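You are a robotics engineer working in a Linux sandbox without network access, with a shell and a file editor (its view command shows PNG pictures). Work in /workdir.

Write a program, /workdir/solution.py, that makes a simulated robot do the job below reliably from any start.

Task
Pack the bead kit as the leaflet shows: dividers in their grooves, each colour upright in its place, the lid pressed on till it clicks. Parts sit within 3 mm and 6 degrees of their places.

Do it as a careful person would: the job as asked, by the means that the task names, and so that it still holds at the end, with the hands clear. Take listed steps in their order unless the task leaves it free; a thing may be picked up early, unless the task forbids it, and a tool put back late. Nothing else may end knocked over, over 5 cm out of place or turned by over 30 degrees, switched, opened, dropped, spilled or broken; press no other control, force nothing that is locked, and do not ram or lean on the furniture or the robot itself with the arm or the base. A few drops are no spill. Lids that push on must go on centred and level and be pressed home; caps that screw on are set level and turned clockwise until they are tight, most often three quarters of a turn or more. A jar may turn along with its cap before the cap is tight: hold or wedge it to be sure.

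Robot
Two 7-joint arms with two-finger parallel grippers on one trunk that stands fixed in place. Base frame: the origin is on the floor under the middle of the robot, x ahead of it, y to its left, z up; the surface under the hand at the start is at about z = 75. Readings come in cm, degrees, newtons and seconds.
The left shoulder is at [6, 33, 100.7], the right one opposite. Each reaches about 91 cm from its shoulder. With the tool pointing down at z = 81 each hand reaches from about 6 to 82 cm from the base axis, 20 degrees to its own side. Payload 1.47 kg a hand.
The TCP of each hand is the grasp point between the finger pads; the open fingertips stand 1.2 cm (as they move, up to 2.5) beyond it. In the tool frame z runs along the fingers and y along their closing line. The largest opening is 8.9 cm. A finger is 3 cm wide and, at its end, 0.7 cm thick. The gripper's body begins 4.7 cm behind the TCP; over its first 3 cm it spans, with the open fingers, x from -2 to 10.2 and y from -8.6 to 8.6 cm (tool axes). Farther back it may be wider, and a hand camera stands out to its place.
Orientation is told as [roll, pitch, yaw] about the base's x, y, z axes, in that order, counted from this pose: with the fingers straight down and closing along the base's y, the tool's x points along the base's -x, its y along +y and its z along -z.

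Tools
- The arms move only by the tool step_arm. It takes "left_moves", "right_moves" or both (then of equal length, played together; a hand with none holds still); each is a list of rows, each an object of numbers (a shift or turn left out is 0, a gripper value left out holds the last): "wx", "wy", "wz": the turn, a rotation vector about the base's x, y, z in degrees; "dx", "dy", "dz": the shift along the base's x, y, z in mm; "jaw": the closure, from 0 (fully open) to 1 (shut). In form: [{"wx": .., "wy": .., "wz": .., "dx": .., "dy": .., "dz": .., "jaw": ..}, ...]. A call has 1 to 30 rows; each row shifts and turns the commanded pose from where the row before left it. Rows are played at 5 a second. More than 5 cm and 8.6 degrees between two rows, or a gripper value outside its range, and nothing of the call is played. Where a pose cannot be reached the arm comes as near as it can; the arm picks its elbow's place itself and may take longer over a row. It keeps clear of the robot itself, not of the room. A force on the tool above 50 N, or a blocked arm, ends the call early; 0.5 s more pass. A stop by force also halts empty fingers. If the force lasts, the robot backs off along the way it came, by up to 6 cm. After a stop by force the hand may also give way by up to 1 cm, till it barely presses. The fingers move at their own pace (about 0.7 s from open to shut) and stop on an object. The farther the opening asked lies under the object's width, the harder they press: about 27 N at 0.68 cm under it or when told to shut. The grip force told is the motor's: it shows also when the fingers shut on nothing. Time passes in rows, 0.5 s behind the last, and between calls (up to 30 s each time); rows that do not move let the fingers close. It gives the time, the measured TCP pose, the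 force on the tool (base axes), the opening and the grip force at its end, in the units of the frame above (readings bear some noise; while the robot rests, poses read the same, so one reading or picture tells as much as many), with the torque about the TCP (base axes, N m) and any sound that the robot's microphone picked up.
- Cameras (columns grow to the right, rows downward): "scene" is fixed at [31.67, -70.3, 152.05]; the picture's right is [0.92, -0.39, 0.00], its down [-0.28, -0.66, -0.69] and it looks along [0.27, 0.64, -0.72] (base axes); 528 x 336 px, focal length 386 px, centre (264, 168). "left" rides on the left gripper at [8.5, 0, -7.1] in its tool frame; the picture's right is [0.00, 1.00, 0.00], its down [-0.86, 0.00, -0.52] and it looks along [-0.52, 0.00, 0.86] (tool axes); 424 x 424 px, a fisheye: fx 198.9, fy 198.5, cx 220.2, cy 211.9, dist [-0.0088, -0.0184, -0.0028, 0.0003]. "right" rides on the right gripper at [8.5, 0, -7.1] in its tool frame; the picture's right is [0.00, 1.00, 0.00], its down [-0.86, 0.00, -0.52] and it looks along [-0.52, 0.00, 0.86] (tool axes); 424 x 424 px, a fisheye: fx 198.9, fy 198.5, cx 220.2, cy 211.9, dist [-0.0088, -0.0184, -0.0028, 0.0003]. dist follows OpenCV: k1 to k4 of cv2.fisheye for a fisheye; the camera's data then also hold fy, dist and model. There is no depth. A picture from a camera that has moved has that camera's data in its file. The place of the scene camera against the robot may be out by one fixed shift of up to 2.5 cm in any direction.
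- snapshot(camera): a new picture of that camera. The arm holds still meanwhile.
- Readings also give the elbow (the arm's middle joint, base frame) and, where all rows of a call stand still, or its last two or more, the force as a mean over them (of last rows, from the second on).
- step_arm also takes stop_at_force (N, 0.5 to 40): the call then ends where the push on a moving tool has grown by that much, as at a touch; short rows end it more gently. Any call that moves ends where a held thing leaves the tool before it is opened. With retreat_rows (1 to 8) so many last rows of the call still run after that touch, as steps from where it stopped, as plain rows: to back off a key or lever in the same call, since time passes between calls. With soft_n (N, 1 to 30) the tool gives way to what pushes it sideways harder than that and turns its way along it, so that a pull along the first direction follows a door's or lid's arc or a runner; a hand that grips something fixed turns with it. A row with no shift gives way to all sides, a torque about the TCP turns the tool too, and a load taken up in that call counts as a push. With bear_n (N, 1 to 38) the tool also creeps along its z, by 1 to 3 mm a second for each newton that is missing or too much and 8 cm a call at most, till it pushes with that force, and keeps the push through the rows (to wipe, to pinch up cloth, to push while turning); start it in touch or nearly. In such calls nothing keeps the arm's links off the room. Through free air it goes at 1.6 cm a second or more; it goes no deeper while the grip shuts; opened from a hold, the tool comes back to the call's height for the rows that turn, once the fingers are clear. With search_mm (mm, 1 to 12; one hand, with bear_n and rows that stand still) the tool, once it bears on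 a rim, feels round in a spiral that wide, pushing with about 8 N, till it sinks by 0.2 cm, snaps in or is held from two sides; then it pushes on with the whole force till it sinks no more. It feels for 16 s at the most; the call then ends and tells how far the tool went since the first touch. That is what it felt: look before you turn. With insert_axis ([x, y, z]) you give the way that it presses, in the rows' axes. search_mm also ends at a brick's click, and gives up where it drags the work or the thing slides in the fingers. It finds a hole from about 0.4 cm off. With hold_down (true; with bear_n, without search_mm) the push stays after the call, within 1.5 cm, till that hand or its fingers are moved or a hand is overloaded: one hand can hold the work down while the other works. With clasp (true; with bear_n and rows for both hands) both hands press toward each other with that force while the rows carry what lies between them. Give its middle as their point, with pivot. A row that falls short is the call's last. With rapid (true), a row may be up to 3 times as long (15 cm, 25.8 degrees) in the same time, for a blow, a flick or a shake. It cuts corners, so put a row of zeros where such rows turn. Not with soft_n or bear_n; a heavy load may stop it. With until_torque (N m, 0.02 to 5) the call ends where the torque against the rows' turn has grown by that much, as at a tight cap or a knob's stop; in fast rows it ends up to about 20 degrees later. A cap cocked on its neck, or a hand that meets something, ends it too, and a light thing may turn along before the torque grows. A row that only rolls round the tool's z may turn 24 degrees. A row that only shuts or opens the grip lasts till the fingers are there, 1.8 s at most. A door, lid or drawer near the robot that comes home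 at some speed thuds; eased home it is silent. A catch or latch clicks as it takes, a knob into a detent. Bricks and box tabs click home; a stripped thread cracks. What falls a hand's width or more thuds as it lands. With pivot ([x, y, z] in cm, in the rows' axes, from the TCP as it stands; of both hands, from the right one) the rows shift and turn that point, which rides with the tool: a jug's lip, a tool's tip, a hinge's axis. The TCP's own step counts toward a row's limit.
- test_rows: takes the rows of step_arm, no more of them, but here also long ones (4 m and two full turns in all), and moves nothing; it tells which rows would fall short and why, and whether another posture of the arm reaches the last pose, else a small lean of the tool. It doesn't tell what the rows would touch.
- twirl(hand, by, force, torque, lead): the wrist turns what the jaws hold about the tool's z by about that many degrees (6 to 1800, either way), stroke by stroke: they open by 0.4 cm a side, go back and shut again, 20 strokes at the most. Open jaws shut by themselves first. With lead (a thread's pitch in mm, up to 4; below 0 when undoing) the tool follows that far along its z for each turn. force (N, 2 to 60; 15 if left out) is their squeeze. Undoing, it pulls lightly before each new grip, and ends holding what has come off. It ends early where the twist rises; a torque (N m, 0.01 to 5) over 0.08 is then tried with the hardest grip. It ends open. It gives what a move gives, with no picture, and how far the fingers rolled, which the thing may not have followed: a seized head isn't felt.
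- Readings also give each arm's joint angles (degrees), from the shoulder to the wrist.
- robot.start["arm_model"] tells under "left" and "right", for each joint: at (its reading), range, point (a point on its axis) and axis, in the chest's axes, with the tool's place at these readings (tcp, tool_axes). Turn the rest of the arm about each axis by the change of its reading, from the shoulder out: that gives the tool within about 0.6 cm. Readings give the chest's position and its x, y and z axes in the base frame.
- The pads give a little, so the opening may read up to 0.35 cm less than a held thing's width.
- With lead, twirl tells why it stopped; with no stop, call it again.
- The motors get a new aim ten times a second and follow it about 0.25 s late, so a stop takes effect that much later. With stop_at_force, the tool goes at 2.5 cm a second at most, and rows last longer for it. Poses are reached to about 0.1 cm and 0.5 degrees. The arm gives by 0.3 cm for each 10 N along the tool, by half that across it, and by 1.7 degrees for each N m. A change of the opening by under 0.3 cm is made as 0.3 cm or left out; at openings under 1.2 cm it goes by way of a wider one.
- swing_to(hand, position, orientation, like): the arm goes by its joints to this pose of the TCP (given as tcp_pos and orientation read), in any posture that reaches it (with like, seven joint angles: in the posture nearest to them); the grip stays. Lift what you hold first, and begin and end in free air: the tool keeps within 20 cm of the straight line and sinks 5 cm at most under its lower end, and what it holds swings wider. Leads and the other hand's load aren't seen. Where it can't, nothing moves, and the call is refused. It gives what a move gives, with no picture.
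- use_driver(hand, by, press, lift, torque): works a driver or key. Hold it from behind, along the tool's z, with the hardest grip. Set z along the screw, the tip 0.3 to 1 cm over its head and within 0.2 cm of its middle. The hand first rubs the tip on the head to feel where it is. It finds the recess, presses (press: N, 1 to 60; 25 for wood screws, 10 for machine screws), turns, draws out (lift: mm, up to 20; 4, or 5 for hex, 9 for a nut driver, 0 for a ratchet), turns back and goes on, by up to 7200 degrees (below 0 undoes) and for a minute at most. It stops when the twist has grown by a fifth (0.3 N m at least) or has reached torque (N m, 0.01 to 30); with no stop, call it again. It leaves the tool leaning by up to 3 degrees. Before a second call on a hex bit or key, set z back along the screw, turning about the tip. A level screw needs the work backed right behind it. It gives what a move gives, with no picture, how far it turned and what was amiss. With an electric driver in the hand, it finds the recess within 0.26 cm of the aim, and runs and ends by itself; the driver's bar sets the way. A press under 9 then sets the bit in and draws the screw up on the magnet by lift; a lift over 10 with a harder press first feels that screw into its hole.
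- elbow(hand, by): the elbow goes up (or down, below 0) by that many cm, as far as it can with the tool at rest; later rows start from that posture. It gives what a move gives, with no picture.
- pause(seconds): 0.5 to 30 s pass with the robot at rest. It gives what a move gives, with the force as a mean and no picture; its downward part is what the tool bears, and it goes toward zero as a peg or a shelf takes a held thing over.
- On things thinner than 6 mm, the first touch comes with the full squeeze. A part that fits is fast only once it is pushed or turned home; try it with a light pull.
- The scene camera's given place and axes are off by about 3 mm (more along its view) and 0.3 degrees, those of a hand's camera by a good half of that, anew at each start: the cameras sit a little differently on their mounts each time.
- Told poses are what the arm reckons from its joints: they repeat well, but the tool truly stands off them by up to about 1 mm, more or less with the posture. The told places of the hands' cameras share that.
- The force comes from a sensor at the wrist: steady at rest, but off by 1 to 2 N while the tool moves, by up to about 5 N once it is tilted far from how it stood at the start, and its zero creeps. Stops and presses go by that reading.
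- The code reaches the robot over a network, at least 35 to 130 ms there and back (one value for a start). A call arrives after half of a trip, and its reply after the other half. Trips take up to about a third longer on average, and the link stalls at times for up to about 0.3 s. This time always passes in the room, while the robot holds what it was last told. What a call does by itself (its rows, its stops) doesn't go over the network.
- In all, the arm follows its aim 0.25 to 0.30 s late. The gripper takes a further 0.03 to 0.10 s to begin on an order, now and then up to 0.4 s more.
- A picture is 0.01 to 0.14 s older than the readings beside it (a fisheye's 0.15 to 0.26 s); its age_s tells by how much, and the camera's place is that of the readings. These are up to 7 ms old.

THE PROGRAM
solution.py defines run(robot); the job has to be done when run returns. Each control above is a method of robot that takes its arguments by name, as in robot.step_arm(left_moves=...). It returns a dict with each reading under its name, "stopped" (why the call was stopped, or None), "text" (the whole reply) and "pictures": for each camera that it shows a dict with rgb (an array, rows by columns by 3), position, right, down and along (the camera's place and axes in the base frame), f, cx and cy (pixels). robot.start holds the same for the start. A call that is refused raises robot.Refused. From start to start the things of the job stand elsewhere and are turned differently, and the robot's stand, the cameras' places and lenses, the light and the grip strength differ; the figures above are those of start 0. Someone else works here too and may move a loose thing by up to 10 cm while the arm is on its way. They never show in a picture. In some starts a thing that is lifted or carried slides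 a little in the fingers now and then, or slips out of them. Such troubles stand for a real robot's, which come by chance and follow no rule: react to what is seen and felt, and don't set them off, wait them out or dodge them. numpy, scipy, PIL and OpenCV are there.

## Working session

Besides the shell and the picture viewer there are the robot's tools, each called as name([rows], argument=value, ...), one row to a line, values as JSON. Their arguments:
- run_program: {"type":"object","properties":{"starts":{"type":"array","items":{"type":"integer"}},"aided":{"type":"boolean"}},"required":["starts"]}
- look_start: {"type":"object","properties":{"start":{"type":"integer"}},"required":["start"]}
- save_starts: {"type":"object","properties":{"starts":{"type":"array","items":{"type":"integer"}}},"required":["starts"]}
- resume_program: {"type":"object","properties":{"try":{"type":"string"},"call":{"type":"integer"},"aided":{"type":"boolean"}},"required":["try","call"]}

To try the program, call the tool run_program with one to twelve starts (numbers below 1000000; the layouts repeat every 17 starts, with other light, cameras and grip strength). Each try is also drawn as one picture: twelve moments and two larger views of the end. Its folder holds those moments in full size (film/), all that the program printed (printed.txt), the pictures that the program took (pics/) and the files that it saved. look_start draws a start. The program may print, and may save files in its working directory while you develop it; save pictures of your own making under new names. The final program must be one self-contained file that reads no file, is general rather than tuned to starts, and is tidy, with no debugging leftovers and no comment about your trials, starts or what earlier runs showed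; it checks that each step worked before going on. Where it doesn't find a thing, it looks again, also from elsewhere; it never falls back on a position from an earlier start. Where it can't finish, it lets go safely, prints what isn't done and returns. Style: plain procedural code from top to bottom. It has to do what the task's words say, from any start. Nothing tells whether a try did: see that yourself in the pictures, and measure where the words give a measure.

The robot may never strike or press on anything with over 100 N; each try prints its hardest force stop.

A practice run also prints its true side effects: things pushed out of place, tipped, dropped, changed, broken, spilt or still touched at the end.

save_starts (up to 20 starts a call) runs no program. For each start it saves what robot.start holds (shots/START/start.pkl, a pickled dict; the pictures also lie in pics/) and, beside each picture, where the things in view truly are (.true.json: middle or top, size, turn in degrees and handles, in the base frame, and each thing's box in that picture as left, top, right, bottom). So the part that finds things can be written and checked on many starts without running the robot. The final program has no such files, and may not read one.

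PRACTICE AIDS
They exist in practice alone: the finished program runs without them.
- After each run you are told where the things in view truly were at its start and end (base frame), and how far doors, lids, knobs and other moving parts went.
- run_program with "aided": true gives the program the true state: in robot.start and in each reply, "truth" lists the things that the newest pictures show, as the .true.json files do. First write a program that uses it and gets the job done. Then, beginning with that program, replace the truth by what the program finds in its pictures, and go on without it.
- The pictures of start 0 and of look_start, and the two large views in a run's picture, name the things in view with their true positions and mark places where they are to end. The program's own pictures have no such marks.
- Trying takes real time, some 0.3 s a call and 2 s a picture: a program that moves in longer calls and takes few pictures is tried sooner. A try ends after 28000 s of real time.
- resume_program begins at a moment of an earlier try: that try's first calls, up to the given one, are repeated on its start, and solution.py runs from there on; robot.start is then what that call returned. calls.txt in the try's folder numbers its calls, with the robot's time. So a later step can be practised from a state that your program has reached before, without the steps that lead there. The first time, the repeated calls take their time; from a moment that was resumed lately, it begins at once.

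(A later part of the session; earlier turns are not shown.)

```bash
cd /workdir; cat src/2_vision.py
```

```text
# ---------------------------------------------------------------- geometry

def heading(yaw):
    return np.array([np.cos(np.radians(yaw)), np.sin(np.radians(yaw)), 0.0])


def bearing(vector):
    return np.degrees(np.arctan2(vector[1], vector[0]))


def wrap(angle, period=360):
    return (angle + period / 2) % period - period / 2


def turned(vectors, yaw):
    return np.asarray(vectors, float) @ np.array([heading(yaw), heading(yaw + 90), UP])


def frame(angles):
    """The axes of a frame that is turned by [roll, pitch, yaw], as rows."""
    return Rotation.from_euler('xyz', angles, degrees=True).as_matrix().T


def tool_axes(angles):
    return frame(angles) * [[-1], [1], [-1]]


def grid(xs, ys, z):
    return np.stack(np.broadcast_arrays(xs[:, None], ys[None, :], z), -1)


def from_kit(points):
    return turned(points, state['box'][3]) + [*state['box'][:2], 0]


def to_kit(points):
    return turned(np.subtract(points, [*state['box'][:2], 0]), -state['box'][3])


def outside(places, pose, half):
    """How far places lie outside a rectangle at a flat pose; below zero within it."""
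    beyond = abs(turned(places - pose[:3], -pose[3])[..., :2]) - half
    return np.linalg.norm(np.maximum(beyond, 0), axis=-1) + np.minimum(beyond.max(-1), 0)


def in_box(place, margin=0):
    return outside(place, state['box'], BOX_HALF) < margin


def off_mat(place):
    return outside(to_kit(place), np.array([MAT_MIDDLE, 0, MAT, 0]), MAT_HALF)


def kit_area(margin, step, z):
    """An even grid of places over the mat and a margin round it."""
    xs, ys = [np.arange(-half - margin, half + margin, step) for half in MAT_HALF]
    return from_kit(grid(xs + MAT_MIDDLE, ys, z))


def descend(misfit, start, steps, limit):
    simplex = np.vstack([start, start + np.diag(steps)])
    options = {'initial_simplex': simplex, 'xatol': 0.01, 'fatol': 1e-3, 'maxfev': limit}
    return minimize(misfit, start, method='Nelder-Mead', options=options)


# ---------------------------------------------------------------- pictures

def project(pic, points):
    """The pixels of base-frame points in a hand camera's picture."""
    x, y, z = np.moveaxis((points - pic['position']) @ pic['axes'].T, -1, 0)
    radius = np.hypot(x, y) + 1e-9
    angle = np.minimum(np.arctan2(radius, z), 1.3)
    scale = angle * np.polyval([*pic['dist'][::-1], 1], angle ** 2) / radius
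    return np.stack([pic['cx'] + pic['f'] * scale * x, pic['cy'] + pic['fy'] * scale * y], -1)


def sample(pic, image, points):
    """The image's values at a two-dimensional array of points; NaN where they aren't seen."""
    pixels = project(pic, points).astype(np.float32)
    return cv2.remap(image, pixels, None, cv2.INTER_LINEAR, borderValue=(np.nan,) * 4)


def gripper_mask(pic, opening):
    """True where the picture shows the gripper or lies outside the lens's circle."""
    rows, columns = np.indices(pic['rgb'].shape[:2])
    mask = np.hypot(columns - pic['cx'], rows - pic['cy']) > 205
    mask = (mask | (rows > pic['cy'] + 96)).astype(np.uint8)
    tip = TIP - 1.26 * (opening / FULL_OPENING) ** 3.2
    finger = [(-0.1, 0.25), (0.9, 0.25), (1.5, -1.3), (-0.1, -4.2), (2.0, -4.2)]
    for side in (1, -1):
        corners = [(x, side * (opening / 2 + y), tip + z) for x in (-1.7, 1.7) for y, z in finger]
        pixels = project(pic, pic['tool'][:3] + np.array(corners) @ tool_axes(pic['tool'][3:]))
        cv2.fillConvexPoly(mask, cv2.convexHull(np.int32(np.round(pixels))), 1)
    return mask > 0


def covered(pic, middle, half, heights):
    """1 where the picture shows a rectangle of the kit frame at one of these heights, else 0."""
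    mask = np.zeros(pic['value'].shape, np.float32)
    corners = np.array([(1, 1), (1, -1), (-1, -1), (-1, 1)]) * half + [middle, 0]
    border = np.linspace(corners, np.roll(corners, -1, 0), 40, axis=1).reshape(-1, 2)
    for z in heights:
        pixels = project(pic, from_kit(np.c_[border, np.full(len(border), z)]))
        cv2.fillPoly(mask, [np.int32(np.round(pixels))], 1)
    return mask


def colour_cast(raw):
    """The colour that the mat's grey has in this camera, judged by the gripper's housing."""
    row, column = int(raw['cy']) + 150, int(raw['cx'])
    cast = raw['rgb'][row - 20:row + 20, column - 50:column + 50].mean((0, 1)) * [1.02, 1, 1.047]
    return np.float32(cast / cast.mean())


def corrected(pic, error):
    """The picture with its camera shifted (3 numbers), turned (3) and zoomed (per cent)."""
    turn, zoom = Rotation.from_rotvec(error[3:6], degrees=True).as_matrix(), 1 + error[6] / 100
    return dict(pic, position=pic['position'] + error[:3] @ pic['axes'], axes=turn @ pic['axes'],
                f=pic['f'] * zoom, fy=pic['fy'] * zoom)


def prepare(raw, tool, opening, error, cast):
    """Adds a picture's hue, saturation and brightness, all relative to the mat's dark grey."""
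    axes = np.array([raw['right'], raw['down'], raw['along']])
    pic = corrected(dict(raw, tool=tool, axes=axes), error)
    rgb = raw['rgb'] / cast
    hidden = gripper_mask(pic, opening)
    greys = np.where(hidden, np.float32(np.nan), rgb.mean(2))
    if 'box' in state:
        on_mat = sample(pic, greys, kit_area(0, 0.5, MAT))
        greys = on_mat if np.isfinite(on_mat).sum() > 200 else greys
    rgb /= np.nanpercentile(greys, 27) + 1
    hsv = cv2.cvtColor(rgb, cv2.COLOR_RGB2HSV)
    hsv[hidden] = np.nan
    pic['hue'], pic['saturation'], pic['value'] = cv2.split(hsv)
    pic['white'] = pic['value'] * (1 - pic['saturation'])
    pic['dark'] = -rgb.mean(2)
    pic['rosy'] = pic['white'] + rgb @ np.float32([2, -4, 2])
    return pic


def ramp(values, low, high):
    return np.clip((values - low) / (high - low), 0, 1)


def hue_match(pic, hue, spread):
    return ramp(abs(wrap(pic['hue'] - hue)), spread + 3, spread - 3)


def box_pink(pic):
    return (ramp(abs(wrap(pic['hue'] + 15)), 50, 35) * ramp(pic['saturation'], 0.08, 0.14)
            * ramp(pic['value'], 1.2, 1.6))


# ---------------------------------------------------------------- box, lid and dividers

def find_rectangles(pics, maps, area, half, margin, yaws, count=1):
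    """Where rectangles stand out most in maps of the pictures: a list of (contrast, flat pose).

    The area is an even grid of places; each place takes the mean of the maps that show it.
    """
    views = np.array([sample(pic, image, area) for pic, image in zip(pics, maps)])
    mean = np.float32(np.nansum(views, 0) / np.maximum(np.isfinite(views).sum(0), 1))
    step = area[1, 0] - area[0, 0]
    size = int((max(half) + margin) / np.linalg.norm(step)) + 1
    offsets = grid(*[np.arange(-size, size + 1) * np.linalg.norm(step)] * 2, 0)
    scores = []
    for yaw in yaws:
        beyond = (abs(turned(offsets, bearing(step) - yaw)[..., :2]) - half).max(-1)
        inner, ring = beyond <= 0, (beyond > margin / 3) & (beyond <= margin)
        kernel = np.float32(inner / inner.sum() - ring / ring.sum())
        scores.append(cv2.filter2D(mean, -1, kernel, borderType=cv2.BORDER_CONSTANT))
    score, choice = np.max(scores, 0), np.argmax(scores, 0)
    found = []
    for _ in range(count):
        peak = np.unravel_index(score.argmax(), score.shape)
        yaw = yaws[choice[peak]]
        found.append((float(score[peak]), np.array([*area[peak], yaw])))
        beyond = abs(turned(area - area[peak], -yaw)[..., :2]) - half
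        score[(beyond < np.maximum(half, margin)).all(-1)] = -1
    return found


def rectangle(half, spacing=0.4):
    """Points on a rectangle's outline and their outward normals."""
    points, normals = [], []
    for axis in (0, 1):
        span = max(half[1 - axis] - 0.6, 0.03)
        for along in np.linspace(-span, span, max(int(2 * span / spacing), 6)):
            for sign in (1, -1):
                normals.append(sign * np.eye(3)[axis])
                points.append(half[axis] * normals[-1] + along * np.eye(3)[1 - axis])
    return np.array(points), np.array(normals)


def laid(outline, pose):
    return pose[:3] + turned(outline[0], pose[3]), turned(outline[1], pose[3])


def find_edges(pic, image, points, normals, overhang, width):
    """Seeks the edge of a bright thing on a darker ground within some pixels of an outline.

    Sides that face the camera by more than the overhang aren't used. For each point it returns
    whether it is seen, whether it has an edge, the edge's shift in pixels, and the pixels per cm.
    """
    pixels = project(pic, points + 0.1 * normals) - project(pic, points)
    density = np.maximum(10 * np.linalg.norm(pixels, axis=1), 1)
    steps = np.arange(-width - 2, width + 2.1, 0.125)
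    lines = points[:, None] + steps[:, None] * (normals / density[:, None])[:, None]
    profile = sample(pic, image, lines)
    seen = np.isfinite(profile).all(1) & (((points - pic['position']) * normals).sum(1) > -overhang)
    fall = -gaussian_filter1d(np.nan_to_num(profile), 6, order=1)[:, 16:-16]
    return seen, seen & (fall.max(1) > 0.01), steps[16:-16][fall.argmax(1)], density


def fit_outline(pic, image, outline, pose, reach, free=(0, 1, 3), overhang=0.3):
    """Refines a flat pose from the edges that lie within reach pixels of an outline.

    Returns the pose and the share of the seen points that agree with it, in the worse direction.
    """
    pose, free = np.array(pose, float), list(free)
    for width in (reach, reach, 4, 3):
        points, normals = laid(outline, pose)
        seen, found, shift, density = find_edges(pic, image, points, normals, overhang, width)
        swing = np.radians((np.cross(UP, points - pose[:3]) * normals).sum(1))
        effect = np.c_[normals, swing][:, free] * density[:, None]
        weight = found * 1.0
        for scale in (6, 4, 2, 1, 0.7, 0.7, 0.7):
            matrix = (effect.T * weight) @ effect + 0.01 * np.eye(len(free))
            change = np.linalg.solve(matrix, (effect.T * weight) @ shift)
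            miss = shift - effect @ change
            weight = found / (1 + (miss / scale) ** 2)
        pose[free] += change
    agree = found & (abs(miss) < 1.5)
    sides = [side for side in abs(outline[1][:, :2].T) > 0.5 if side.any()]
    return pose, min((agree & side).sum() / max((seen & side).sum(), 5) for side in sides)


def fit_box(pic, reach):
    return fit_outline(pic, pic['rosy'], rectangle(BOX_HALF), state['box'], reach)


def fingertips(tool):
    """The outline that the shut fingertips show to their camera."""
    marks = [mark for side in (1, -1) for t in np.linspace(0, 1, 20) for mark in (
        ((-1.37, side * (0.22 + 0.25 * t), 0), (-1, 0, 0)),
        ((-1.5, side * 0.62, 0.15 + 0.6 * t), (0, side, 0)))]
    return laid(np.swapaxes(marks, 0, 1), np.r_[tool[:3] + TIP * tool_axes(tool[3:])[2], tool[5]])


def fit_camera(pics):
    """A camera's error, from pictures of the box; in the first, the shut fingers show against it.

    Returns the error and the share of the edges that agree with it, in the worst picture.
    """
    def sights(x):
        box = laid(rectangle(BOX_HALF), state['box'] + [x[7], x[8], 0, x[9]])
        return ([(corrected(pic, x), pic['rosy'], *box, 0.3) for pic in pics]
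                + [(corrected(pics[0], x), pics[0]['dark'], *fingertips(pics[0]['tool']), 99)])

    def misses(x):
        return [((project(pic, points) - pixels) * across).sum(1)[found]
                for (pic, _, points, _, _), (found, pixels, across) in zip(sights(x), edges)]

    x, doubt = np.zeros(10), np.array([0.3, 0.3, 0.3, 0.4, 0.4, 0.4, 0.3, 9, 9, 9])
    for width in (10, 10, 5, 3):
        edges = []
        for pic, image, points, normals, overhang in sights(x):
            _, found, shift, density = find_edges(pic, image, points, normals, overhang, width)
            along = project(pic, points + 0.1 * np.cross(UP, normals)) - project(pic, points)
            along /= np.linalg.norm(along, axis=1, keepdims=True) + 1e-9
            pixels = project(pic, points + normals * (shift / density)[:, None])
            edges.append((found, pixels, along[:, ::-1] * [1, -1]))
        x = least_squares(lambda x: np.concatenate(misses(x) + [x / doubt]), x,
                          loss='soft_l1', f_scale=0.7).x
    return x[:7], min((abs(miss) < 1.2).sum() / max(len(miss), 30) for miss in misses(x))


def thin_lines(pic):
    """Thin bright colourless lines, such as a divider's top edge."""
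    white = np.nan_to_num(pic['white'])
    thin = white - cv2.morphologyEx(white, cv2.MORPH_OPEN, np.ones((6, 6), np.uint8))
    return cv2.dilate(ramp(thin, 0.4, 1.2), np.ones((3, 3))) * ramp(pic['saturation'], 0.2, 0.12)


def on_rack(pics, pose, length):
    """Tells whether wooden rails run along the foot of a divider; a mere glint has none."""
    rails = grid(np.linspace(-0.6, 0.6, 9), np.linspace(1 - length / 2, length / 2 - 1, 20), -1.3)
    wood = np.array([sample(pic, hue_match(pic, 33, 15) * ramp(pic['saturation'], 0.25, 0.4),
                            pose[:3] + turned(rails, pose[3])) for pic in pics])
    return np.quantile(np.nansum(wood, (0, 1)) / (np.isfinite(wood).sum((0, 1)) + 1), 0.3) > 0.04


def find_dividers(pics, length):
    """The dividers of this length that stand in their racks, the nearest to the box first."""
    yaws = state['box'][3] + (0 if length == LONG else 90) + np.arange(-4, 5, 2)
    maps, area = [thin_lines(pic) for pic in pics], kit_area(1.5, 0.15, MAT + DIVIDER_HEIGHT)
    found = find_rectangles(pics, maps, area, (0.3, length / 2), 1.4, yaws, 8)
    poses = [pose for contrast, pose in found
             if contrast > 0.3 and not in_box(pose[:3], 1.5) and on_rack(pics, pose, length)]
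    return sorted(poses, key=lambda pose: np.linalg.norm(to_kit(pose[:3])[:2]))


def fit_divider_sides(pic, pose, length, free=(0, 1, 3)):
    """Refines a divider's pose from the two long sides of its top edge."""
    points, normals = rectangle((0.1, length / 2), 0.2)
    sides = normals[:, 1] == 0
    return fit_outline(pic, pic['white'], (points[sides], normals[sides]), pose, 4, free, 99)


def find_lid(pics):
    """The lid's pose, found by the pink handle on its grey plate, or None."""
    area = kit_area(6, 0.25, MAT + LID_HANDLE)
    handles = find_rectangles(pics, [box_pink(pic) for pic in pics], area, HANDLE_HALF, 1.6,
                              np.arange(-90, 90, 5), 10)
    plate = grid(*[np.linspace(1 - half, half - 1, 15) for half in LID_HALF], 0)
    for contrast, pose in handles:
        pose[2] = MAT + LID_PLATE
        points = pose[:3] + turned(plate, pose[3])
        shades = np.array([sample(pic, pic['white'], points) for pic in pics])
        grey = ((shades > 1.15) & (shades < 2.1)).sum() / (np.isfinite(shades).sum() + 1)
        on_mat = abs(to_kit(pose[:3])[1]) < MAT_HALF[1] - LID_HALF[0]
        if contrast > 0.35 and grey > 0.7 and on_mat and not in_box(pose[:3], 2):
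            return pose
    return None


def fit_lid(pic):
    """The lid's pose in a close picture: first from its handle, then from its plate's outline."""
    pose, above = find_lid([pic]), np.array([0, 0, LID_HANDLE - LID_PLATE, 0])
    if pose is None:
        raise Setback('the lid is not where it was')
    handle, quality = fit_outline(pic, pic['rosy'], rectangle(HANDLE_HALF, 0.2), pose + above, 8)
    if quality < 0.5:
        raise Setback('the handle of the lid is not clear to see')
    pose, quality = fit_outline(pic, pic['white'], rectangle(LID_HALF), handle - above, 4)
    return pose if quality > 0.4 and np.linalg.norm(pose[:2] - handle[:2]) < 0.4 else handle - above


def find_handle_at_box(pics):
    """The pose of the handle's top if the lid rests on the box or right beside it, else None."""
    maps = [box_pink(pic) * ramp(pic['value'], 1.8, 2.3) * ramp(pic['saturation'], 0.42, 0.33)
            for pic in pics]
    span, yaws = np.arange(-20, 15, 0.25), state['box'][3] + np.arange(-30, 31, 5)
    peaks = [find_rectangles(pics, maps, from_kit(grid(span, span, z)), HANDLE_HALF, 1.6, yaws)[0]
             for z in MAT + LID_HANDLE + np.arange(0, 3.6, 0.5)]
    contrast, pose = max(peaks, key=lambda peak: peak[0])
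    return pose if contrast > 0.62 and in_box(pose[:3], LID_HALF[0] + 1.5) else None


# ---------------------------------------------------------------- stray dividers

def divider_white(pic):
    return cv2.GaussianBlur(ramp(pic['white'], 1.1, 3.0) * (1 - box_pink(pic)), (3, 3), 0.7)


def strip_contrast(pics, maps, pose, outline, gap):
    """By how much a strip at a pose is brighter than what lies a gap beyond its outline."""
    points, normals = outline
    inner = points - normals * min(gap, points[:, 1].max())
    places = pose[:3] + np.array([inner, points + gap * normals]) @ frame(pose[3:])
    steps = np.array([np.subtract(*sample(pic, image, places)) for pic, image in zip(pics, maps)])
    steps = np.nansum(steps, 0) / (np.isfinite(steps).sum(0) + 0.5)
    sides = [steps[normals[:, 1] == side].mean() for side in (1, -1, 0)]
    return 0.7 * np.mean(sides) + 0.3 * min(sides[:2])


def fit_stray(pics, pose, length):
    """The divider near a pose: whether it lies, and the pose of its upper face or top edge."""
    maps, fits = [divider_white(pic) for pic in pics], []
    for lying, slope in product((False, True), (0, 175 / length, -175 / length)):
        outline = rectangle((length / 2, DIVIDER_HEIGHT / 2 + 0.05 if lying else 0.1), length / 16)
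        scale = np.array([1, 1, 1, 30 if lying else 0.001, 100 / length, 100 / length])
        guess = np.r_[pose[:3], 0, slope, pose[-1]] / scale
        for gap in (0.7, 0.4, 0.2):
            fit = descend(lambda x: -strip_contrast(pics, maps, x * scale, outline, gap),
                          guess, [gap] * 6, 150)
            guess = fit.x
        fits.append({'contrast': -fit.fun, 'lying': lying, 'pose': guess * scale, 'length': length})
    return max(fits, key=lambda fit: fit['contrast'])


def among(pose, length, dividers):
    """Tells whether a top edge at this pose runs along one of these standing dividers."""
    line = pose[:3] + np.outer([-0.3, 0, 0.3], length * heading(pose[-1]))
    return any(outside(line, top, (0.7, size / 2)).min() < 0
               and abs(wrap(pose[-1] - top[3] - 90, 180)) < 15
               and -1.5 < pose[2] - top[2] < (0.4 if size == length else 3)
               for top, size in dividers)


def is_stray(fit, dividers, least):
    known = not fit['lying'] and among(fit['pose'], fit['length'], dividers)
    return fit['contrast'] > least and not known


def find_strays(pics, length, dividers):
    """What may be a divider of this length on the mat, lid or box, other than these; best first."""
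    maps = [covered(pic, MAT_MIDDLE + 1.5, np.subtract(MAT_HALF, [2.5, 1]), [MAT])
            * np.maximum(divider_white(pic), thin_lines(pic)) for pic in pics]
    peaks = [peak for z in (MAT + 0.4, MAT + 2.2, RIM - 0.4, RIM + 0.8) for peak in find_rectangles(
        pics, maps, kit_area(0, 0.25, z), (length / 2, 0.3), 1.4, np.arange(-90, 90, 7.5), 8)]
    fits = [fit_stray(pics, pose, length) for contrast, pose in peaks
            if contrast > 0.12 and not among(pose, length, dividers)]
    strays = []
    for fit in sorted(fits, key=lambda fit: -fit['contrast']):
        if is_stray(fit, dividers, 0.1) and all(
                np.linalg.norm(fit['pose'][:3] - other['pose'][:3]) > 3 for other in strays):
            strays.append(fit)
    return strays


def top_side(pics, stray):
    """1 if a lying divider's top edge is on the side of its pose's y, else -1, by its notches."""
    pose, short = stray['pose'], stray['length'] == SHORT
    along = np.arange(-0.8, 0.81, 0.05) + (0 if short else CELL / 2)
    dips = []
    for side in (1, -1):
        places = pose[:3] + grid(along, side * np.array([0.35, 0.55, 0.75]), 0) @ frame(pose[3:])
        lines = [sample(pic, divider_white(pic), places).mean(1) for pic in pics]
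        dips.append(np.nansum([np.median(line) - line.min() for line in lines]))
    return 1 if (dips[0] < dips[1]) == short else -1


# ---------------------------------------------------------------- packs and reels

def round_model(kind, spacing, grow=0.0):
    """Surface points of a pack or reel about its middle: places, normals times area, levels."""
    radius, top = RADIUS + grow, HEIGHT / 2 + grow
    taper = 0.0 if kind == 'reel' or grow else 0.14
    rings = []
    rows = round(2 * top / spacing)
    for z in (np.arange(rows) + 0.5) * 2 * top / rows - top:
        level = float(abs(z) < 1.25) if kind == 'reel' else 1.0 if z > 0.8 else 0.5
        slope = taper if z < 0.8 else 0.0
        rings.append((radius + slope * (z - 0.8), z, 1, -slope, 2 * top / rows, level))
    for end, size in ((1, radius), (-1, radius - 2.3 * taper)):
        rows = round(size / spacing)
        for r in (np.arange(rows) + 0.5) * size / rows:
            level = float(r < HUB and end > 0) if kind == 'reel' else 1.0 if end > 0 else 0.5
            rings.append((r, end * top, 0, end, size / rows, level))
    points, patches, levels = [], [], []
    for r, z, outward, upward, width, level in rings:
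        count = max(round(2 * np.pi * r / spacing / 1.5), 6)
        for angle in (np.arange(count) + len(points) * 0.618) * 360 / count:
            points.append(r * heading(angle) + z * UP)
            patches.append((outward * heading(angle) + upward * UP) * width * 2 * np.pi * r / count)
            levels.append(level)
    return np.array(points), np.array(patches), np.array(levels)


def hub_dots(pic):
    """Small bright spots with dark grey all round them, such as a reel's hub."""
    value = cv2.GaussianBlur(np.nan_to_num(pic['value'], nan=3), (3, 3), 0.6)
    grey = ramp(cv2.blur(np.nan_to_num(pic['saturation']), (7, 7)), 0.25, 0.15)
    dots = []
    for radius in (3, 4, 6, 9):
        ring = cv2.circle(np.zeros((2 * radius + 1,) * 2, np.uint8), (radius, radius), radius, 1)
        around = cv2.dilate(value, ring)
        dots.append(ramp(value - around, 0.1, 0.35) * ramp(around, 1.9, 1.6))
    return np.max(dots, 0) * grey


def round_evidence(pic, kind, place):
    """Four maps: the level that the model predicts, its background, foreign colour, and hubs."""
    saturation = pic['saturation']
    if kind == 'reel':
        level = ramp(pic['value'] + 2 * np.minimum(saturation, 0.15), 1.2, 1.65)
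        hubs = hub_dots(pic)
        table = [1 - covered(pic, MAT_MIDDLE, np.add(MAT_HALF, doubt), [MAT])
                 for doubt in (0.8, -0.5)]
        ground = np.clip(np.nan_to_num(level), *table)
        window = int(4.2 * pic['f'] / np.linalg.norm(place - pic['position']))
        wide = cv2.morphologyEx(np.nan_to_num(abs(level - ground), nan=1), cv2.MORPH_OPEN,
                                np.ones((window, window), np.uint8))
        ground += wide * (1 - 2 * ground)
        foreign = ramp(saturation * pic['value'], 0.3, 0.5)
        box, grey = covered(pic, 0, BOX_HALF, [RIM]) > 0, ramp(saturation, 0.17, 0.11)
        ground[box], foreign[box] = (level + grey)[box], 0.5 * (1 - grey[box])
    else:
        cap_hue, cap_spread, cap_saturation, hue, spread, low = COLOURS[kind]
        if kind == 'pink':
            low += 0.1 * covered(pic, 0, np.add(BOX_HALF, 0.2), np.linspace(MAT, RIM, 4))
        body = ramp(saturation, low, low + 0.12) * hue_match(pic, hue, spread)
        cap = ramp(saturation / cap_saturation, 0.68, 0.9) * hue_match(pic, cap_hue, cap_spread)
        level = np.maximum(cap, (body + cap) / 2) * ramp(pic['value'], 0.3, 0.5)
        foreign = ramp(saturation, 0.45, 0.6) * (1 - hue_match(pic, cap_hue, cap_spread + 4))
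        ground = hubs = np.zeros_like(level)
    return cv2.GaussianBlur(np.float32(np.dstack([level, ground, foreign, hubs])), (3, 3), 0.7)


def in_sight(points, views):
    """False for points behind the box's walls or in the gloom between its dividers."""
    height = points[..., 2]
    at_rim = points + views * (np.maximum(RIM - height, 0) / views[..., 2])[..., None]
    return np.where(in_box(points), in_box(at_rim) & (height > FLOOR + 1.7), ~in_box(at_rim))


def round_scores(pics, maps, model, centres, axes):
    """For each pose: the evidence that the model explains, and all evidence within its outline."""
    first = np.cross(axes, [0.31, 0.17, 0.93])
    first /= np.linalg.norm(first, axis=1, keepdims=True)
    frames = np.stack([first, np.cross(axes, first), axes], 1)
    points, patches = centres[:, None] + model[0] @ frames, model[1] @ frames
    explained = present = 0
    for pic, image in zip(pics, maps):
        view = pic['position'] - points
        weight = 400 * np.maximum((patches * view).sum(-1), 0) / (view ** 2).sum(-1) ** 1.5
        if in_box(centres[0], 6):
            weight *= in_sight(points, view)
        level, ground, foreign, hubs = np.moveaxis(sample(pic, image, points), -1, 0)
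        signal = (level - ground) ** 2
        bonus = 10 * hubs * model[2] * (model[1][:, 2] > 0)
        explained += np.nansum(weight * (signal - (level - model[2]) ** 2 - foreign + bonus), 1)
        present += np.nansum(weight * signal, 1)
    return explained, present


def axis_of(tilt, yaw):
    return np.sin(np.radians(tilt)) * heading(yaw) + np.cos(np.radians(tilt)) * UP


def fit_round(pics, kind, place, spacing=0.2):
    """The pose of the pack or reel near a place, with its quality: the share that it explains."""
    maps = [round_evidence(pic, kind, place) for pic in pics]
    coarse, model = round_model(kind, 0.4), round_model(kind, spacing)
    shifts = np.arange(-1.2, 1.3, 0.6)
    centres = place + np.reshape([grid(shifts, shifts, z) for z in (-0.7, 0, 0.6)], (-1, 3))

    def gain(centre, tilt, yaw):
        sunk = max((MAT if off_mat(centre) < -0.5 else TABLE) + HEIGHT / 2 - 0.2 - centre[2], 0)
        astray = max(np.linalg.norm(centre - place) - 3, 0) + sunk
        explained = round_scores(pics, maps, model, centre[None], axis_of(tilt, yaw)[None])[0][0]
        return explained - 10 * astray

    fits = []
    for tilt, step, trust in TILTS:
        yaws = np.arange(0, 360, step)
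        table = np.array([round_scores(pics, maps, coarse, centres,
                                       np.tile(axis_of(tilt, yaw), (len(centres), 1)))[0]
                          for yaw in yaws])
        turn, shift = np.unravel_index(table.argmax(), table.shape)
        fit = descend(lambda x: -gain(x[:3], tilt, 30 * x[3]), [*centres[shift], yaws[turn] / 30],
                      [0.4, 0.4, 0.6, 0.5], 30 / spacing)
        on_edge = abs(off_mat(fit.x[:3]) - 2) < 1.3
        hovers = on_edge and fit.x[2] > TABLE + HEIGHT / 2 + 0.25
        trust *= 0.85 if tilt % 90 and not on_edge else 0.94 if tilt == 0 and hovers else 1
        fits.append((-fit.fun * trust, tilt, fit.x[:3], 30 * fit.x[3]))
    _, tilt, centre, yaw = max(fits, key=lambda fit: fit[0])
    levels = np.array([FLOOR] if in_box(centre) else [TABLE, MAT, MAT + LID_PLATE])
    levels += RADIUS if tilt == 90 else HEIGHT / 2
    z = levels[abs(levels - centre[2]).argmin()]
    if tilt % 90 == 0 and abs(z - centre[2]) < 0.9:
        fit = descend(lambda x: -gain(np.r_[x, z], tilt, yaw), centre[:2], [0.2, 0.2], 60)
        centre = np.r_[fit.x, z]
    halo = round_model(kind, 0.4, 1.0)
    around = round_scores(pics, maps, halo, centre[None], axis_of(tilt, yaw)[None])[1][0]
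    explained = gain(centre, tilt, yaw)
    return {'kind': kind, 'centre': centre, 'tilt': tilt, 'yaw': yaw, 'gain': explained,
            'quality': explained / (around + 0.3) * (1.4 if in_box(centre) else 1)}


def fit_top(pic, kind, centre):
    """The centre of an upright pack or reel from its cap's or hub's edge, and the fit's quality."""
    if kind == 'reel':
        radius, image, marks = HUB, pic['value'], hub_dots(pic)
    else:
        radius, image = RADIUS - 0.05, pic['value'] * pic['saturation']
        marks = ramp(round_evidence(pic, kind, centre)[..., 0], 0.6, 1) * image
    area = centre + grid(*[np.arange(-3.5, 3.55, 0.1)] * 2, HEIGHT / 2)
    [(contrast, top)] = find_rectangles([pic], [marks], area, (0.8 * radius,) * 2, radius / 2, [0])
    normals = np.array([heading(angle) for angle in range(0, 360, 10)])
    top, quality = fit_outline(pic, image, (radius * normals, normals), top, 6, (0, 1),
                               99 if kind == 'reel' else 1)
    return top[:3] - HEIGHT / 2 * UP, quality * (contrast > 0.1)


def find_rounds(pics, kind):
    """The likely packs or reels of a kind in the pictures, on the table or on top of the box."""
    maps = [round_evidence(pic, kind, pic['position'] - 25 * UP) for pic in pics]
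    blobs = [abs(image[..., 0] - image[..., 1]) - image[..., 2] for image in maps]
    over_box = from_kit(grid(np.arange(-9, 9, 0.4), np.arange(-16, 16, 0.4), RIM + 1.3))
    peaks = find_rectangles(pics, blobs, kit_area(13, 0.4, MAT + 1.5), (1.5, 1.5), 2.0, [0],
                            16 if kind == 'reel' else 4)
    peaks += find_rectangles(pics, blobs, over_box, (1.5, 1.5), 2.0, [0], 2)
    places = [pose[:3] for contrast, pose in peaks if contrast > 0.06]
    if kind == 'reel':
        hubs = [image[..., 3] for image in maps]
        peaks = find_rectangles(pics, hubs, kit_area(13, 0.25, MAT + 2.5), (0.9, 0.9), 2.0, [0], 6)
        places += [pose[:3] - UP for contrast, pose in peaks if contrast > 0.01]
    return [fit_round(pics, kind, place, 0.4) for place in places]
```

```bash
cd /workdir; cat src/3_motion.py; cat tmp/t96.py; cat tmp/raw.py; cat tmp/lst.py; cat tmp/crops.py
```

```text
# ---------------------------------------------------------------- moving and looking

def call(control, **arguments):
    try:
        state['reading'] = getattr(state['robot'], control)(**arguments)
    except state['robot'].Refused as refusal:
        raise Setback('the robot refused: %s' % refusal)
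    return state['reading']['stopped']


def opening_of(hand):
    return state['reading'][hand + '_opening']


def pose_of(hand):
    """The measured [x, y, z, roll, pitch, yaw], with the yaw counted as the wrist is wound."""
    reading = state['reading']
    pose = np.r_[reading[hand + '_tcp_pos'] + state['lift'][hand], reading[hand + '_orientation']]
    wound = azimuth(hand, pose) + SIDE[hand] * (180 + reading[hand + '_joint angles'][6])
    pose[5] = wound + wrap(pose[5] - wound)
    return pose


def azimuth(hand, place):
    return bearing(place[:2] - SHOULDER[hand])


def wrist_yaw(hand, place, yaw, period=360):
    """The same yaw, give or take whole periods, within the wrist's range at this place."""
    beyond = (SIDE[hand] * (yaw - azimuth(hand, place)) + 20) % period - 20
    return azimuth(hand, place) + SIDE[hand] * beyond


def stretch(hand, place, yaw=0, pitch=0):
    """The level distance from the shoulder to the wrist."""
    wrist = place[:2] + WRIST * np.sin(np.radians(pitch)) * heading(yaw)[:2]
    return np.linalg.norm(wrist - SHOULDER[hand])


def strain(hand, place, yaw=0, pitch=0, margin=0):
    """How far a place lies beyond the hand's reach, or within the other arm's room."""
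    beyond = max(stretch(hand, place, yaw, pitch) - REACH, -SIDE[hand] * place[1] - CROSSING)
    return max(beyond + margin, 0)


def nearer_hand(place):
    return min(SIDE, key=lambda hand: stretch(hand, place))


def hand_for(*places):
    """The hand at work if it reaches all these places, else the one that reaches them best."""
    return min(SIDE, key=lambda hand: (max(strain(hand, place) for place in places),
                                       hand != state['busy']))


def tool_pose(tips, yaw, pitch=0):
    """The pose that puts the middle of the fingertips at a place."""
    return np.r_[tips - TIP * tool_axes([0, pitch, yaw])[2], 0, pitch, yaw]


def play(hand, goal, step, opening=None, rest=1, **options):
    """Sends the rows from the hand's aim to the goal. Returns why the call stopped, or None."""
    start = state['aim'][hand]
    way = goal - start
    count = int(np.ceil(max(np.linalg.norm(way[:3]) / step, np.linalg.norm(way[3:]) / 8, 1)))
    if count + rest > 30:
        return (play(hand, start + way / 2, step, opening, 0, **options)
                or play(hand, goal, step, None, rest, **options))
    turns = Rotation.from_euler('xyz', np.linspace(start, goal, count + 1)[:, 3:], degrees=True)
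    shift = way[:3] * 10 / count
    rows = [dict(zip(('dx', 'dy', 'dz', 'wx', 'wy', 'wz'), map(float, (*shift, *turn))))
            for turn in (turns[1:] * turns[:-1].inv()).as_rotvec(degrees=True)]
    if opening is not None:
        rows[0]['jaw'] = float(np.clip(1 - opening / FULL_OPENING, 0, 1))
    stopped = call('step_arm', **{hand + '_moves': rows + [{'dx': 0}] * rest}, **options)
    state['aim'][hand] = pose_of(hand) if stopped else np.array(goal)
    if stopped and 'left the tool' in stopped:
        raise Setback('it slipped out of the fingers')
    return stopped


def move(hand, goal, step=3.0, opening=None, rest=1):
    """Goes to a pose through free air and checks that the hand got there."""
    for _ in range(3):
        if play(hand, goal, step, opening, rest):
            raise Setback('the arm met something')
        state['aim'][hand] = goal = np.array(goal)
        miss = pose_of(hand) - goal
        if np.linalg.norm(miss[:3]) < 0.35 and np.linalg.norm(miss[3:]) < 1.2:
            return
        state['aim'][hand] = goal + miss
        if abs(state['reading'][hand + '_joint angles'][0]) > 170:
            straighten(hand)
    raise Setback('the pose is out of reach')


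def raised(pose, by):
    return pose + [0, 0, by, 0, 0, 0]


def drawn_back(pose, by):
    return np.r_[pose[:3] - by * tool_axes(pose[3:])[2], pose[3:]]


def rise(hand, z, step=1.5):
    aim = state['aim'][hand]
    if aim[2] < z - 0.05:
        move(hand, raised(aim, z - aim[2]), step, rest=0)


def straighten(hand):
    """Swings a twisted arm back to elbow up, where it is clear of the wall and reaches best."""
    if abs(state['reading'][hand + '_joint angles'][2]) < 35:
        return
    pose = state['aim'][hand].copy()
    pose[1:3] = SIDE[hand] * max(SIDE[hand] * pose[1], 8), max(pose[2], TRAVEL + 6)
    play(hand, pose, 2.0, rest=0)
    way = SIDE[hand] * azimuth(hand, pose)
    wrist = np.clip(SIDE[hand] * pose[5] - way - 180, -170, 170)
    call('swing_to', hand=hand, position=(pose[:3] - state['lift'][hand]).tolist(),
         orientation=wrap(pose[3:]).tolist(), like=[-float(way), 15, 0, 110, 0, 55, float(wrist)])
    call('pause', seconds=0.5)
    state['aim'][hand] = pose_of(hand)


def travel(hand, goal, opening=None, step=3.0):
    """Goes up, across and down to a pose, once the other hand is out of the way."""
    if state['busy'] not in (None, hand):
        park(state['busy'])
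    state['busy'] = hand
    rise(hand, TRAVEL - 1)
    straighten(hand)
    above = raised(goal, max(TRAVEL - 1 - goal[2], 0))
    move(hand, above, step, opening, 1 if above[2] > goal[2] else 2)
    if above[2] > goal[2]:
        move(hand, goal, 1.5, rest=2)


def park(hand):
    rise(hand, TRAVEL + 2)
    straighten(hand)
    aim, place = state['aim'][hand], np.array([58, SIDE[hand] * 35, 94])
    if abs(aim[1]) > abs(place[1]):
        move(hand, np.r_[(aim[:3] + place) / 2, aim[3:]], rest=0)
    move(hand, np.r_[place, 0, 0, SIDE[hand] * 60], rest=0)
    state['busy'] = None


def line_up(hand, goal):
    """Comes down to a pose in short stages that take out what the arm is off sideways."""
    for height in (0.8, 0.4, 0.0):
        error = pose_of(hand) - state['aim'][hand]
        state['aim'][hand] += error * [1, 1, 0, 1, 1, 1]
        if play(hand, raised(goal, height), 1.0, stop_at_force=4):
            return


def lower(hand, z, force=3, step=0.3):
    """Goes straight down to a height, or to a touch. Tells whether it touched."""
    aim = state['aim'][hand]
    return play(hand, raised(aim, z - aim[2]), step, stop_at_force=force) is not None


def wiggle(hand, goal, size):
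    """Bears down lightly while sweeping about a pose: along the fingers, across them and round."""
    swing = size * np.array([0.5, 1, 0.5, 0, -0.5, -1, -0.5, 0])[:, None]
    ways = heading(goal[5]), heading(goal[5] + 90), UP / 2
    path = np.concatenate([swing * way for way in ways] + [np.zeros((4, 3))])
    steps = np.diff(path, axis=0, prepend=[(state['aim'][hand] - goal)[:3] * [1, 1, 0]]) * 10
    rows = [dict(zip(('dx', 'dy', 'wz'), map(float, step))) for step in steps]
    stopped = call('step_arm', **{hand + '_moves': rows}, bear_n=3)
    state['aim'][hand][:3] = [*goal[:2], pose_of(hand)[2]]
    if stopped:
        state['aim'][hand] = pose_of(hand)
        raise Setback('it is stuck')


def feel_in(hand, goal, clear, allowed, beyond=0.3):
    """Lowers a held part to a pose, wiggling it where it is held up. Tells whether it went in.

    The part is clear of everything at that far above the pose, and in when it stops within the
    allowed height of it.
    """
    line_up(hand, raised(goal, clear))
    for size in (0, 0.12, 0.2, 0.2, 0.3):
        if size:
            wiggle(hand, goal, size)
        lower(hand, goal[2] - beyond, 2 if size else 3)
        if pose_of(hand)[2] <= goal[2] + allowed:
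            return True
        state['aim'][hand][2] = pose_of(hand)[2]
    return False


def nudge(hand, top, way, yaw):
    """Slides a thing some way with the shut fingertips on its top. Returns that top's height."""
    travel(hand, tool_pose(top + 1.5 * UP, yaw), opening=0)
    if lower(hand, top[2] + TIP - 0.5, 2):
        play(hand, state['aim'][hand], 1, rest=2, bear_n=2.5)
        goal = state['aim'][hand] + np.r_[way[:2], np.zeros(4)]
        play(hand, goal, max(np.linalg.norm(way) / 26, 0.06), rest=3, bear_n=2.5)
    state['aim'][hand][2] = height = pose_of(hand)[2]
    rise(hand, TRAVEL - 1)
    return height - TIP


def set_opening(hand, opening):
    jaw = float(np.clip(1 - opening / FULL_OPENING, 0, 1))
    call('step_arm', **{hand + '_moves': [{'jaw': jaw}, {'dx': 0}]})
    return opening_of(hand)


def grip(hand, centre, least, most):
    """Shuts the fingers on a thing and notes where its centre is in the tool's frame."""
    if not least < set_opening(hand, 0) < most:
        raise Setback('the fingers missed it')
    pose = pose_of(hand)
    state['held'] = tool_axes(pose[3:]) @ (centre - pose[:3]) * [1, 0, 1]
    state['width'], state['source'] = opening_of(hand), pose


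def carrying_pose(hand, centre, yaw, pitch):
    """The pose that brings the held thing's centre to a place."""
    if opening_of(hand) < state['width'] / 2:
        raise Setback('it is no longer in the fingers')
    return np.r_[centre - state['held'] @ tool_axes([0, pitch, yaw]), 0, pitch, yaw]


def release(hand, opening):
    state['held'] = None
    set_opening(hand, opening)


def let_go(hand):
    """After a setback: puts back whatever the hand still holds, and lifts the hand clear."""
    with suppress(Setback):
        if state['held'] is not None and opening_of(hand) > state['width'] / 2:
            travel(hand, raised(state['source'], 3))
            feel_in(hand, state['source'], 1.5, 0.4, 1.5)
    state['held'] = None
    with suppress(Setback):
        if state['reading'][hand + '_grip_force'] > 5:
            set_opening(hand, opening_of(hand) + 0.8)
        aim = state['aim'][hand]
        play(hand, raised(aim, max(TRAVEL - aim[2], 0)), 1.5)


def look(hand):
    raw = state['robot'].snapshot(camera=hand)['pictures'][hand]
    raw, tool = dict(raw, position=raw['position'] + state['lift'][hand]), pose_of(hand)
    axes = tool_axes(tool[3:])
    mount = state['mount'].setdefault(hand, axes @ (raw['position'] - tool[:3]))
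    tool[:3] = raw['position'] - mount @ axes
    cast = state['cast'].setdefault(hand, colour_cast(raw))
    return prepare(raw, tool, opening_of(hand), state['error'][hand], cast)


def view_pose(hand, x, y, z, turn=35):
    """A pose for looking down from a place of the kit frame, drawn into the arm's easy reach."""
    place = from_kit([x, y, z])
    way = azimuth(hand, place)
    place[:2] = SHOULDER[hand] + np.clip(stretch(hand, place), 38, 63) * heading(way)[:2]
    return np.r_[place, 0, 0, way + SIDE[hand] * turn]
from raw import *
from t94 import probe
from multiprocessing import Pool
cv2.setNumThreads(1)
def near(pic,k): return cv2.dilate(np.nan_to_num(box_pink(pic)),np.ones((k,k)))
def clip(pic): return ramp(np.float32(pic['rgb'].max(2)),232,248)
V={'old':box_pink,
 'bright':lambda p:np.maximum(box_pink(p),0.6*ramp(p['value'],2.0,2.3)),
 'clip':lambda p:np.maximum(box_pink(p),0.7*clip(p)),
 'near':lambda p:np.maximum(box_pink(p),clip(p)*np.maximum(near(p,13),0.5)),
}
def one(run):
    X,Y=boxof(run); cast=casts(run); out=[]
    sets=[('survey',[pic_of(f,cast) for f in F]) for F in surveys(run)[:3 if run[-3:] in('142','129') else 1]]
    if '142' not in run: sets.append(('close',[pic_of(files(run)[-1],cast,4)]))
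    for what,pics in sets:
        true=np.array([-13.8,0]) if what=='survey' else to_kit(pics[0]['tool'][:3])[:2]; row=[]
        for name,f in V.items():
            o=probe(pics,f); d=[np.linalg.norm(x[2]-true) for x in o]
            t=[(x[0],e) for x,e in zip(o,d) if e<(4.2 if what=='survey' else 1.3) and x[1]>.7]; fa=[x[0] for x,e in zip(o,d) if e>=(4.2 if what=='survey' else 1.3) and x[1]>.7]
            row.append((t[0][0] if t else 0,t[0][1] if t else 9,max(fa+[0])))
        out.append((run[-3:],what,row))
    return out
if __name__=='__main__':
    runs=sorted(d.split('/')[-1] for p in sys.argv[1:] for d in glob.glob('/workdir/runs/'+p))
    with Pool(2) as p: A=sum(p.map(one,runs),[])
    for what in ('survey','close'):
        B=[a for a in A if a[1]==what]; print(what,len(B))
        for k,name in enumerate(V):
            c=np.array([b[2][k] for b in B]); print('  ',name,'true c',np.percentile(c[:,0],[0,5,50]).round(2),'dist',np.percentile(c[:,1],[50,90]).round(2),'false',np.percentile(c[:,2],[50,90,100]).round(2),'min margin %.2f'%(c[:,0]-c[:,2]).min())
        for b in B:
            if any(r[0]<.5 or r[0]-r[2]<.2 for r in b[2]): print('     ',b[0],' | '.join('%.2f d%.1f f%.2f'%r for r in b[2]))
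# pictures of any run from its pics/ folder, with no calibration
from lib import *
import json
from PIL import Image
def files(run): return sorted(glob.glob('/workdir/runs/%s/pics/*_[lr]*.json'%run),key=lambda f:int(f.split('/')[-1].split('_')[0]))[2:]
def rawpic(f):
    j=json.load(open(f)); j={k:np.array(v) if isinstance(v,list) else v for k,v in j.items()}
    j['rgb']=np.array(Image.open(f[:-4]+'png').convert('RGB')); j['cam']=f.split('_')[-1][:-5]; j['n']=int(f.split('/')[-1].split('_')[0]); return j
def toolof(j):
    A=np.array([j['right'],j['down'],j['along']]); M=np.array([[0,1,0],[-.856,0,-.517],[-.517,0,.856]]); ax=M.T@A
    R=ax.T@np.diag([-1,1,-1]); e=Rotation.from_matrix(R).as_euler('xyz',degrees=True)
    return np.r_[j['position']-np.array([8.5,0,-7.1])@ax,e]
def casts(run):
    c={}
    for f in files(run)[:2]: j=rawpic(f); c[j['cam']]=colour_cast(j)
    return c
def pic_of(f,cast,op=0):
    j=rawpic(f); return prepare(j,toolof(j),op,np.zeros(7),cast[j['cam']])
def boxof(run):
    from lay import XY
    X,Y=XY(int(run.split('start')[1])%17); state['box']=np.array([X-9.5,Y,RIM,0.]); return X,Y
def surveys(run):
    F=[f for f in files(run)[3:] if abs(json.load(open(f))['position'][2]-100.05)<.35]
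    return [F[i:i+10] for i in range(0,len(F)-9,10)]
import json,glob,sys
d='/workdir/runs/'+sys.argv[1]; lo,hi=int(sys.argv[2]),int(sys.argv[3])
L=[l.split() for l in open(d+'/calls.txt')]
fs=sorted(glob.glob(d+'/pics/*.json'),key=lambda f:int(f.split('/')[-1].split('_')[0]))[3:]
snaps=[i for i,l in enumerate(L) if l[3]=='snapshot']
print(' | '.join('%d %s %s'%(i+1,f.split('/')[-1][:-5].replace('_left','L').replace('_right','R'),','.join(str(round(x)) for x in json.load(open(f))['position'])) for i,f in zip(snaps,fs) if lo<=i<=hi))
import cv2,sys,numpy as np
# crops.py cols half scale RUN:pic ...
cols,h,sc=int(sys.argv[1]),int(sys.argv[2]),float(sys.argv[3]); ims=[]
for a in sys.argv[4:]:
    if ':' in a: run,a=a.split(':')
    f='/workdir/runs/%s/pics/%s_%s.png'%(run,a[:-1].zfill(3),{'L':'left','R':'right'}[a[-1]])
    im=cv2.imread(f)[max(195-h,0):max(195-h,0)+2*h,220-h:220+h]; im=cv2.resize(im,None,fx=sc,fy=sc,interpolation=cv2.INTER_CUBIC); cv2.putText(im,run[-3:]+' '+a,(2,14),0,.5,(0,255,255),1); ims.append(im)
while len(ims)%cols: ims.append(0*ims[0])
cv2.imwrite('/workdir/tmp/a.png',np.vstack([np.hstack(ims[i:i+cols]) for i in range(0,len(ims),cols)]))
```

```bash
cd /workdir; cat runs/064_start147/printed.txt; python tmp/lst.py 064_start147 800 1250; cat tmp/ed.py
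```

```text
short divider 2: it slipped out of the fingers.
short divider 2: the divider does not go into its grooves.
short divider 2: the divider does not go into its grooves.
short divider 2: the divider does not go into its grooves.
short divider 2: the divider does not go into its grooves.
short divider 2: the divider does not go into its grooves.
short divider 2: the divider does not go into its grooves.
short divider 2: the divider does not go into its grooves.
cell 2 (orange): it slipped out of the fingers.
cell 2 (orange): it gives no hold.
cell 2 (orange): it gives no hold.
cell 2 (orange): it gives no hold.
cell 4 (green): it is not where it was.
The kit is packed and its lid has clicked.
801 862L 67,23,91 | 810 872L 59,15,93 | 813 875L 67,23,91 | 824 886L 58,15,93 | 826 888L 52,12,100 | 828 890L 61,26,100 | 830 892L 47,26,100 | 832 894L 53,39,100 | 834 896L 77,37,100 | 838 900R 49,4,100 | 840 902R 57,-9,100 | 842 904R 46,-9,100 | 844 906R 52,-21,100 | 846 908R 75,-15,100 | 849 912L 62,16,93 | 852 915L 55,25,91 | 861 924L 62,16,93 | 864 927L 55,25,91 | 873 936L 62,16,93 | 876 939L 55,25,91 | 885 948L 62,16,93 | 888 951L 55,24,91 | 897 961L 62,16,93 | 900 964L 55,25,91 | 911 975L 58,15,93 | 913 977L 52,12,100 | 915 979L 61,26,100 | 917 981L 47,26,100 | 919 983L 53,39,100 | 921 985L 77,37,100 | 925 989R 49,4,100 | 927 991R 57,-9,100 | 929 993R 46,-9,100 | 931 995R 52,-21,100 | 933 997R 75,-15,100 | 936 1001L 58,16,93 | 939 1004L 67,23,91 | 949 1014L 62,16,93 | 952 1017L 55,25,91 | 961 1026L 62,16,93 | 964 1029L 55,25,91 | 973 1038L 62,16,93 | 976 1041L 55,24,91 | 985 1051L 62,16,93 | 988 1054L 55,25,91 | 999 1065L 58,15,93 | 1001 1067L 52,12,100 | 1003 1069L 61,26,100 | 1005 1071L 47,26,100 | 1007 1073L 53,39,100 | 1009 1075L 77,37,100 | 1014 1080R 49,4,100 | 1016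 1082R 57,-9,100 | 1018 1084R 46,-9,100 | 1020 1086R 52,-21,100 | 1022 1088R 75,-15,100 | 1025 1092L 57,16,93 | 1028 1095L 66,23,91 | 1037 1104L 62,16,93 | 1040 1107L 55,25,91 | 1049 1116L 58,16,93 | 1052 1119L 67,24,91 | 1064 1131L 58,16,93 | 1067 1134L 67,24,91 | 1076 1144L 58,16,93 | 1079 1147L 67,24,91 | 1096 1164L 66,21,93 | 1099 1167L 54,15,86 | 1116 1184L 53,14,93 | 1118 1186L 47,25,92 | 1128 1196L 58,15,93 | 1137 1205L 58,15,93 | 1145 1213L 58,15,93 | 1147 1215L 44,5,93 | 1150 1218L 42,-7,92 | 1160 1229L 58,10,93 | 1169 1238L 58,10,93 | 1177 1246L 58,10,93 | 1179 1248L 44,14,93 | 1182 1251L 38,24,92 | 1185 1254L 58,5,93 | 1187 1256L 52,12,100 | 1189 1258L 61,25,100 | 1191 1260L 47,26,100 | 1193 1262L 53,39,100 | 1195 1264L 77,37,100 | 1199 1268R 49,4,100 | 1201 1270R 57,-9,100 | 1203 1272R 46,-9,100 | 1205 1274R 52,-21,100 | 1207 1276R 75,-15,100 | 1210 1280L 54,14,93 | 1213 1283L 48,24,92 | 1223 1293L 58,5,93 | 1232 1302L 58,5,93 | 1240 1310L 58,5,93 | 1244 1314R 55,-9,93 | 1247 1317R 51,-20,92
import re
H,V,M,J,D=['/workdir/src/'+f for f in ('1_head.py','2_vision.py','3_motion.py','4_job.py','devtail.py')]
def sub(f,a,b):
    s=open(f).read(); assert s.count(a)==1,(f,a,s.count(a)); open(f,'w').write(s.replace(a,b))
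def func(f,name,b):
    s=open(f).read(); m=re.search(r'^def %s\(.*?\n\n\n'%name,s,re.S|re.M); open(f,'w').write(s.replace(m[0],b.rstrip('\n')+'\n\n\n' if b else ''))
```

```bash
cd /workdir; python tmp/crops.py 4 150 1.2 064_start147:862L 872L 875L 886L 912L 915L 927L 964L 1004L 1017L 1055L 1095L 1107L 1119L 1147L 1167L
```

```text
[ WARN:0@0.072] global loadsave.cpp:275 findDecoder imread_('/workdir/runs/064_start147/pics/1055_left.png'): can't open/read file: check file path/integrity
Traceback (most recent call last):
  File "/workdir/tmp/crops.py", line 7, in <module>
    im=cv2.imread(f)[max(195-h,0):max(195-h,0)+2*h,220-h:220+h]; im=cv2.resize(im,None,fx=sc,fy=sc,interpolation=cv2.INTER_CUBIC); cv2.putText(im,run[-3:]+' '+a,(2,14),0,.5,(0,255,255),1); ims.append(im)
       ~~~~~~~~~~~~~^^^^^^^^^^^^^^^^^^^^^^^^^^^^^^^^^^^^^^^^^^^
TypeError: 'NoneType' object is not subscriptable
```

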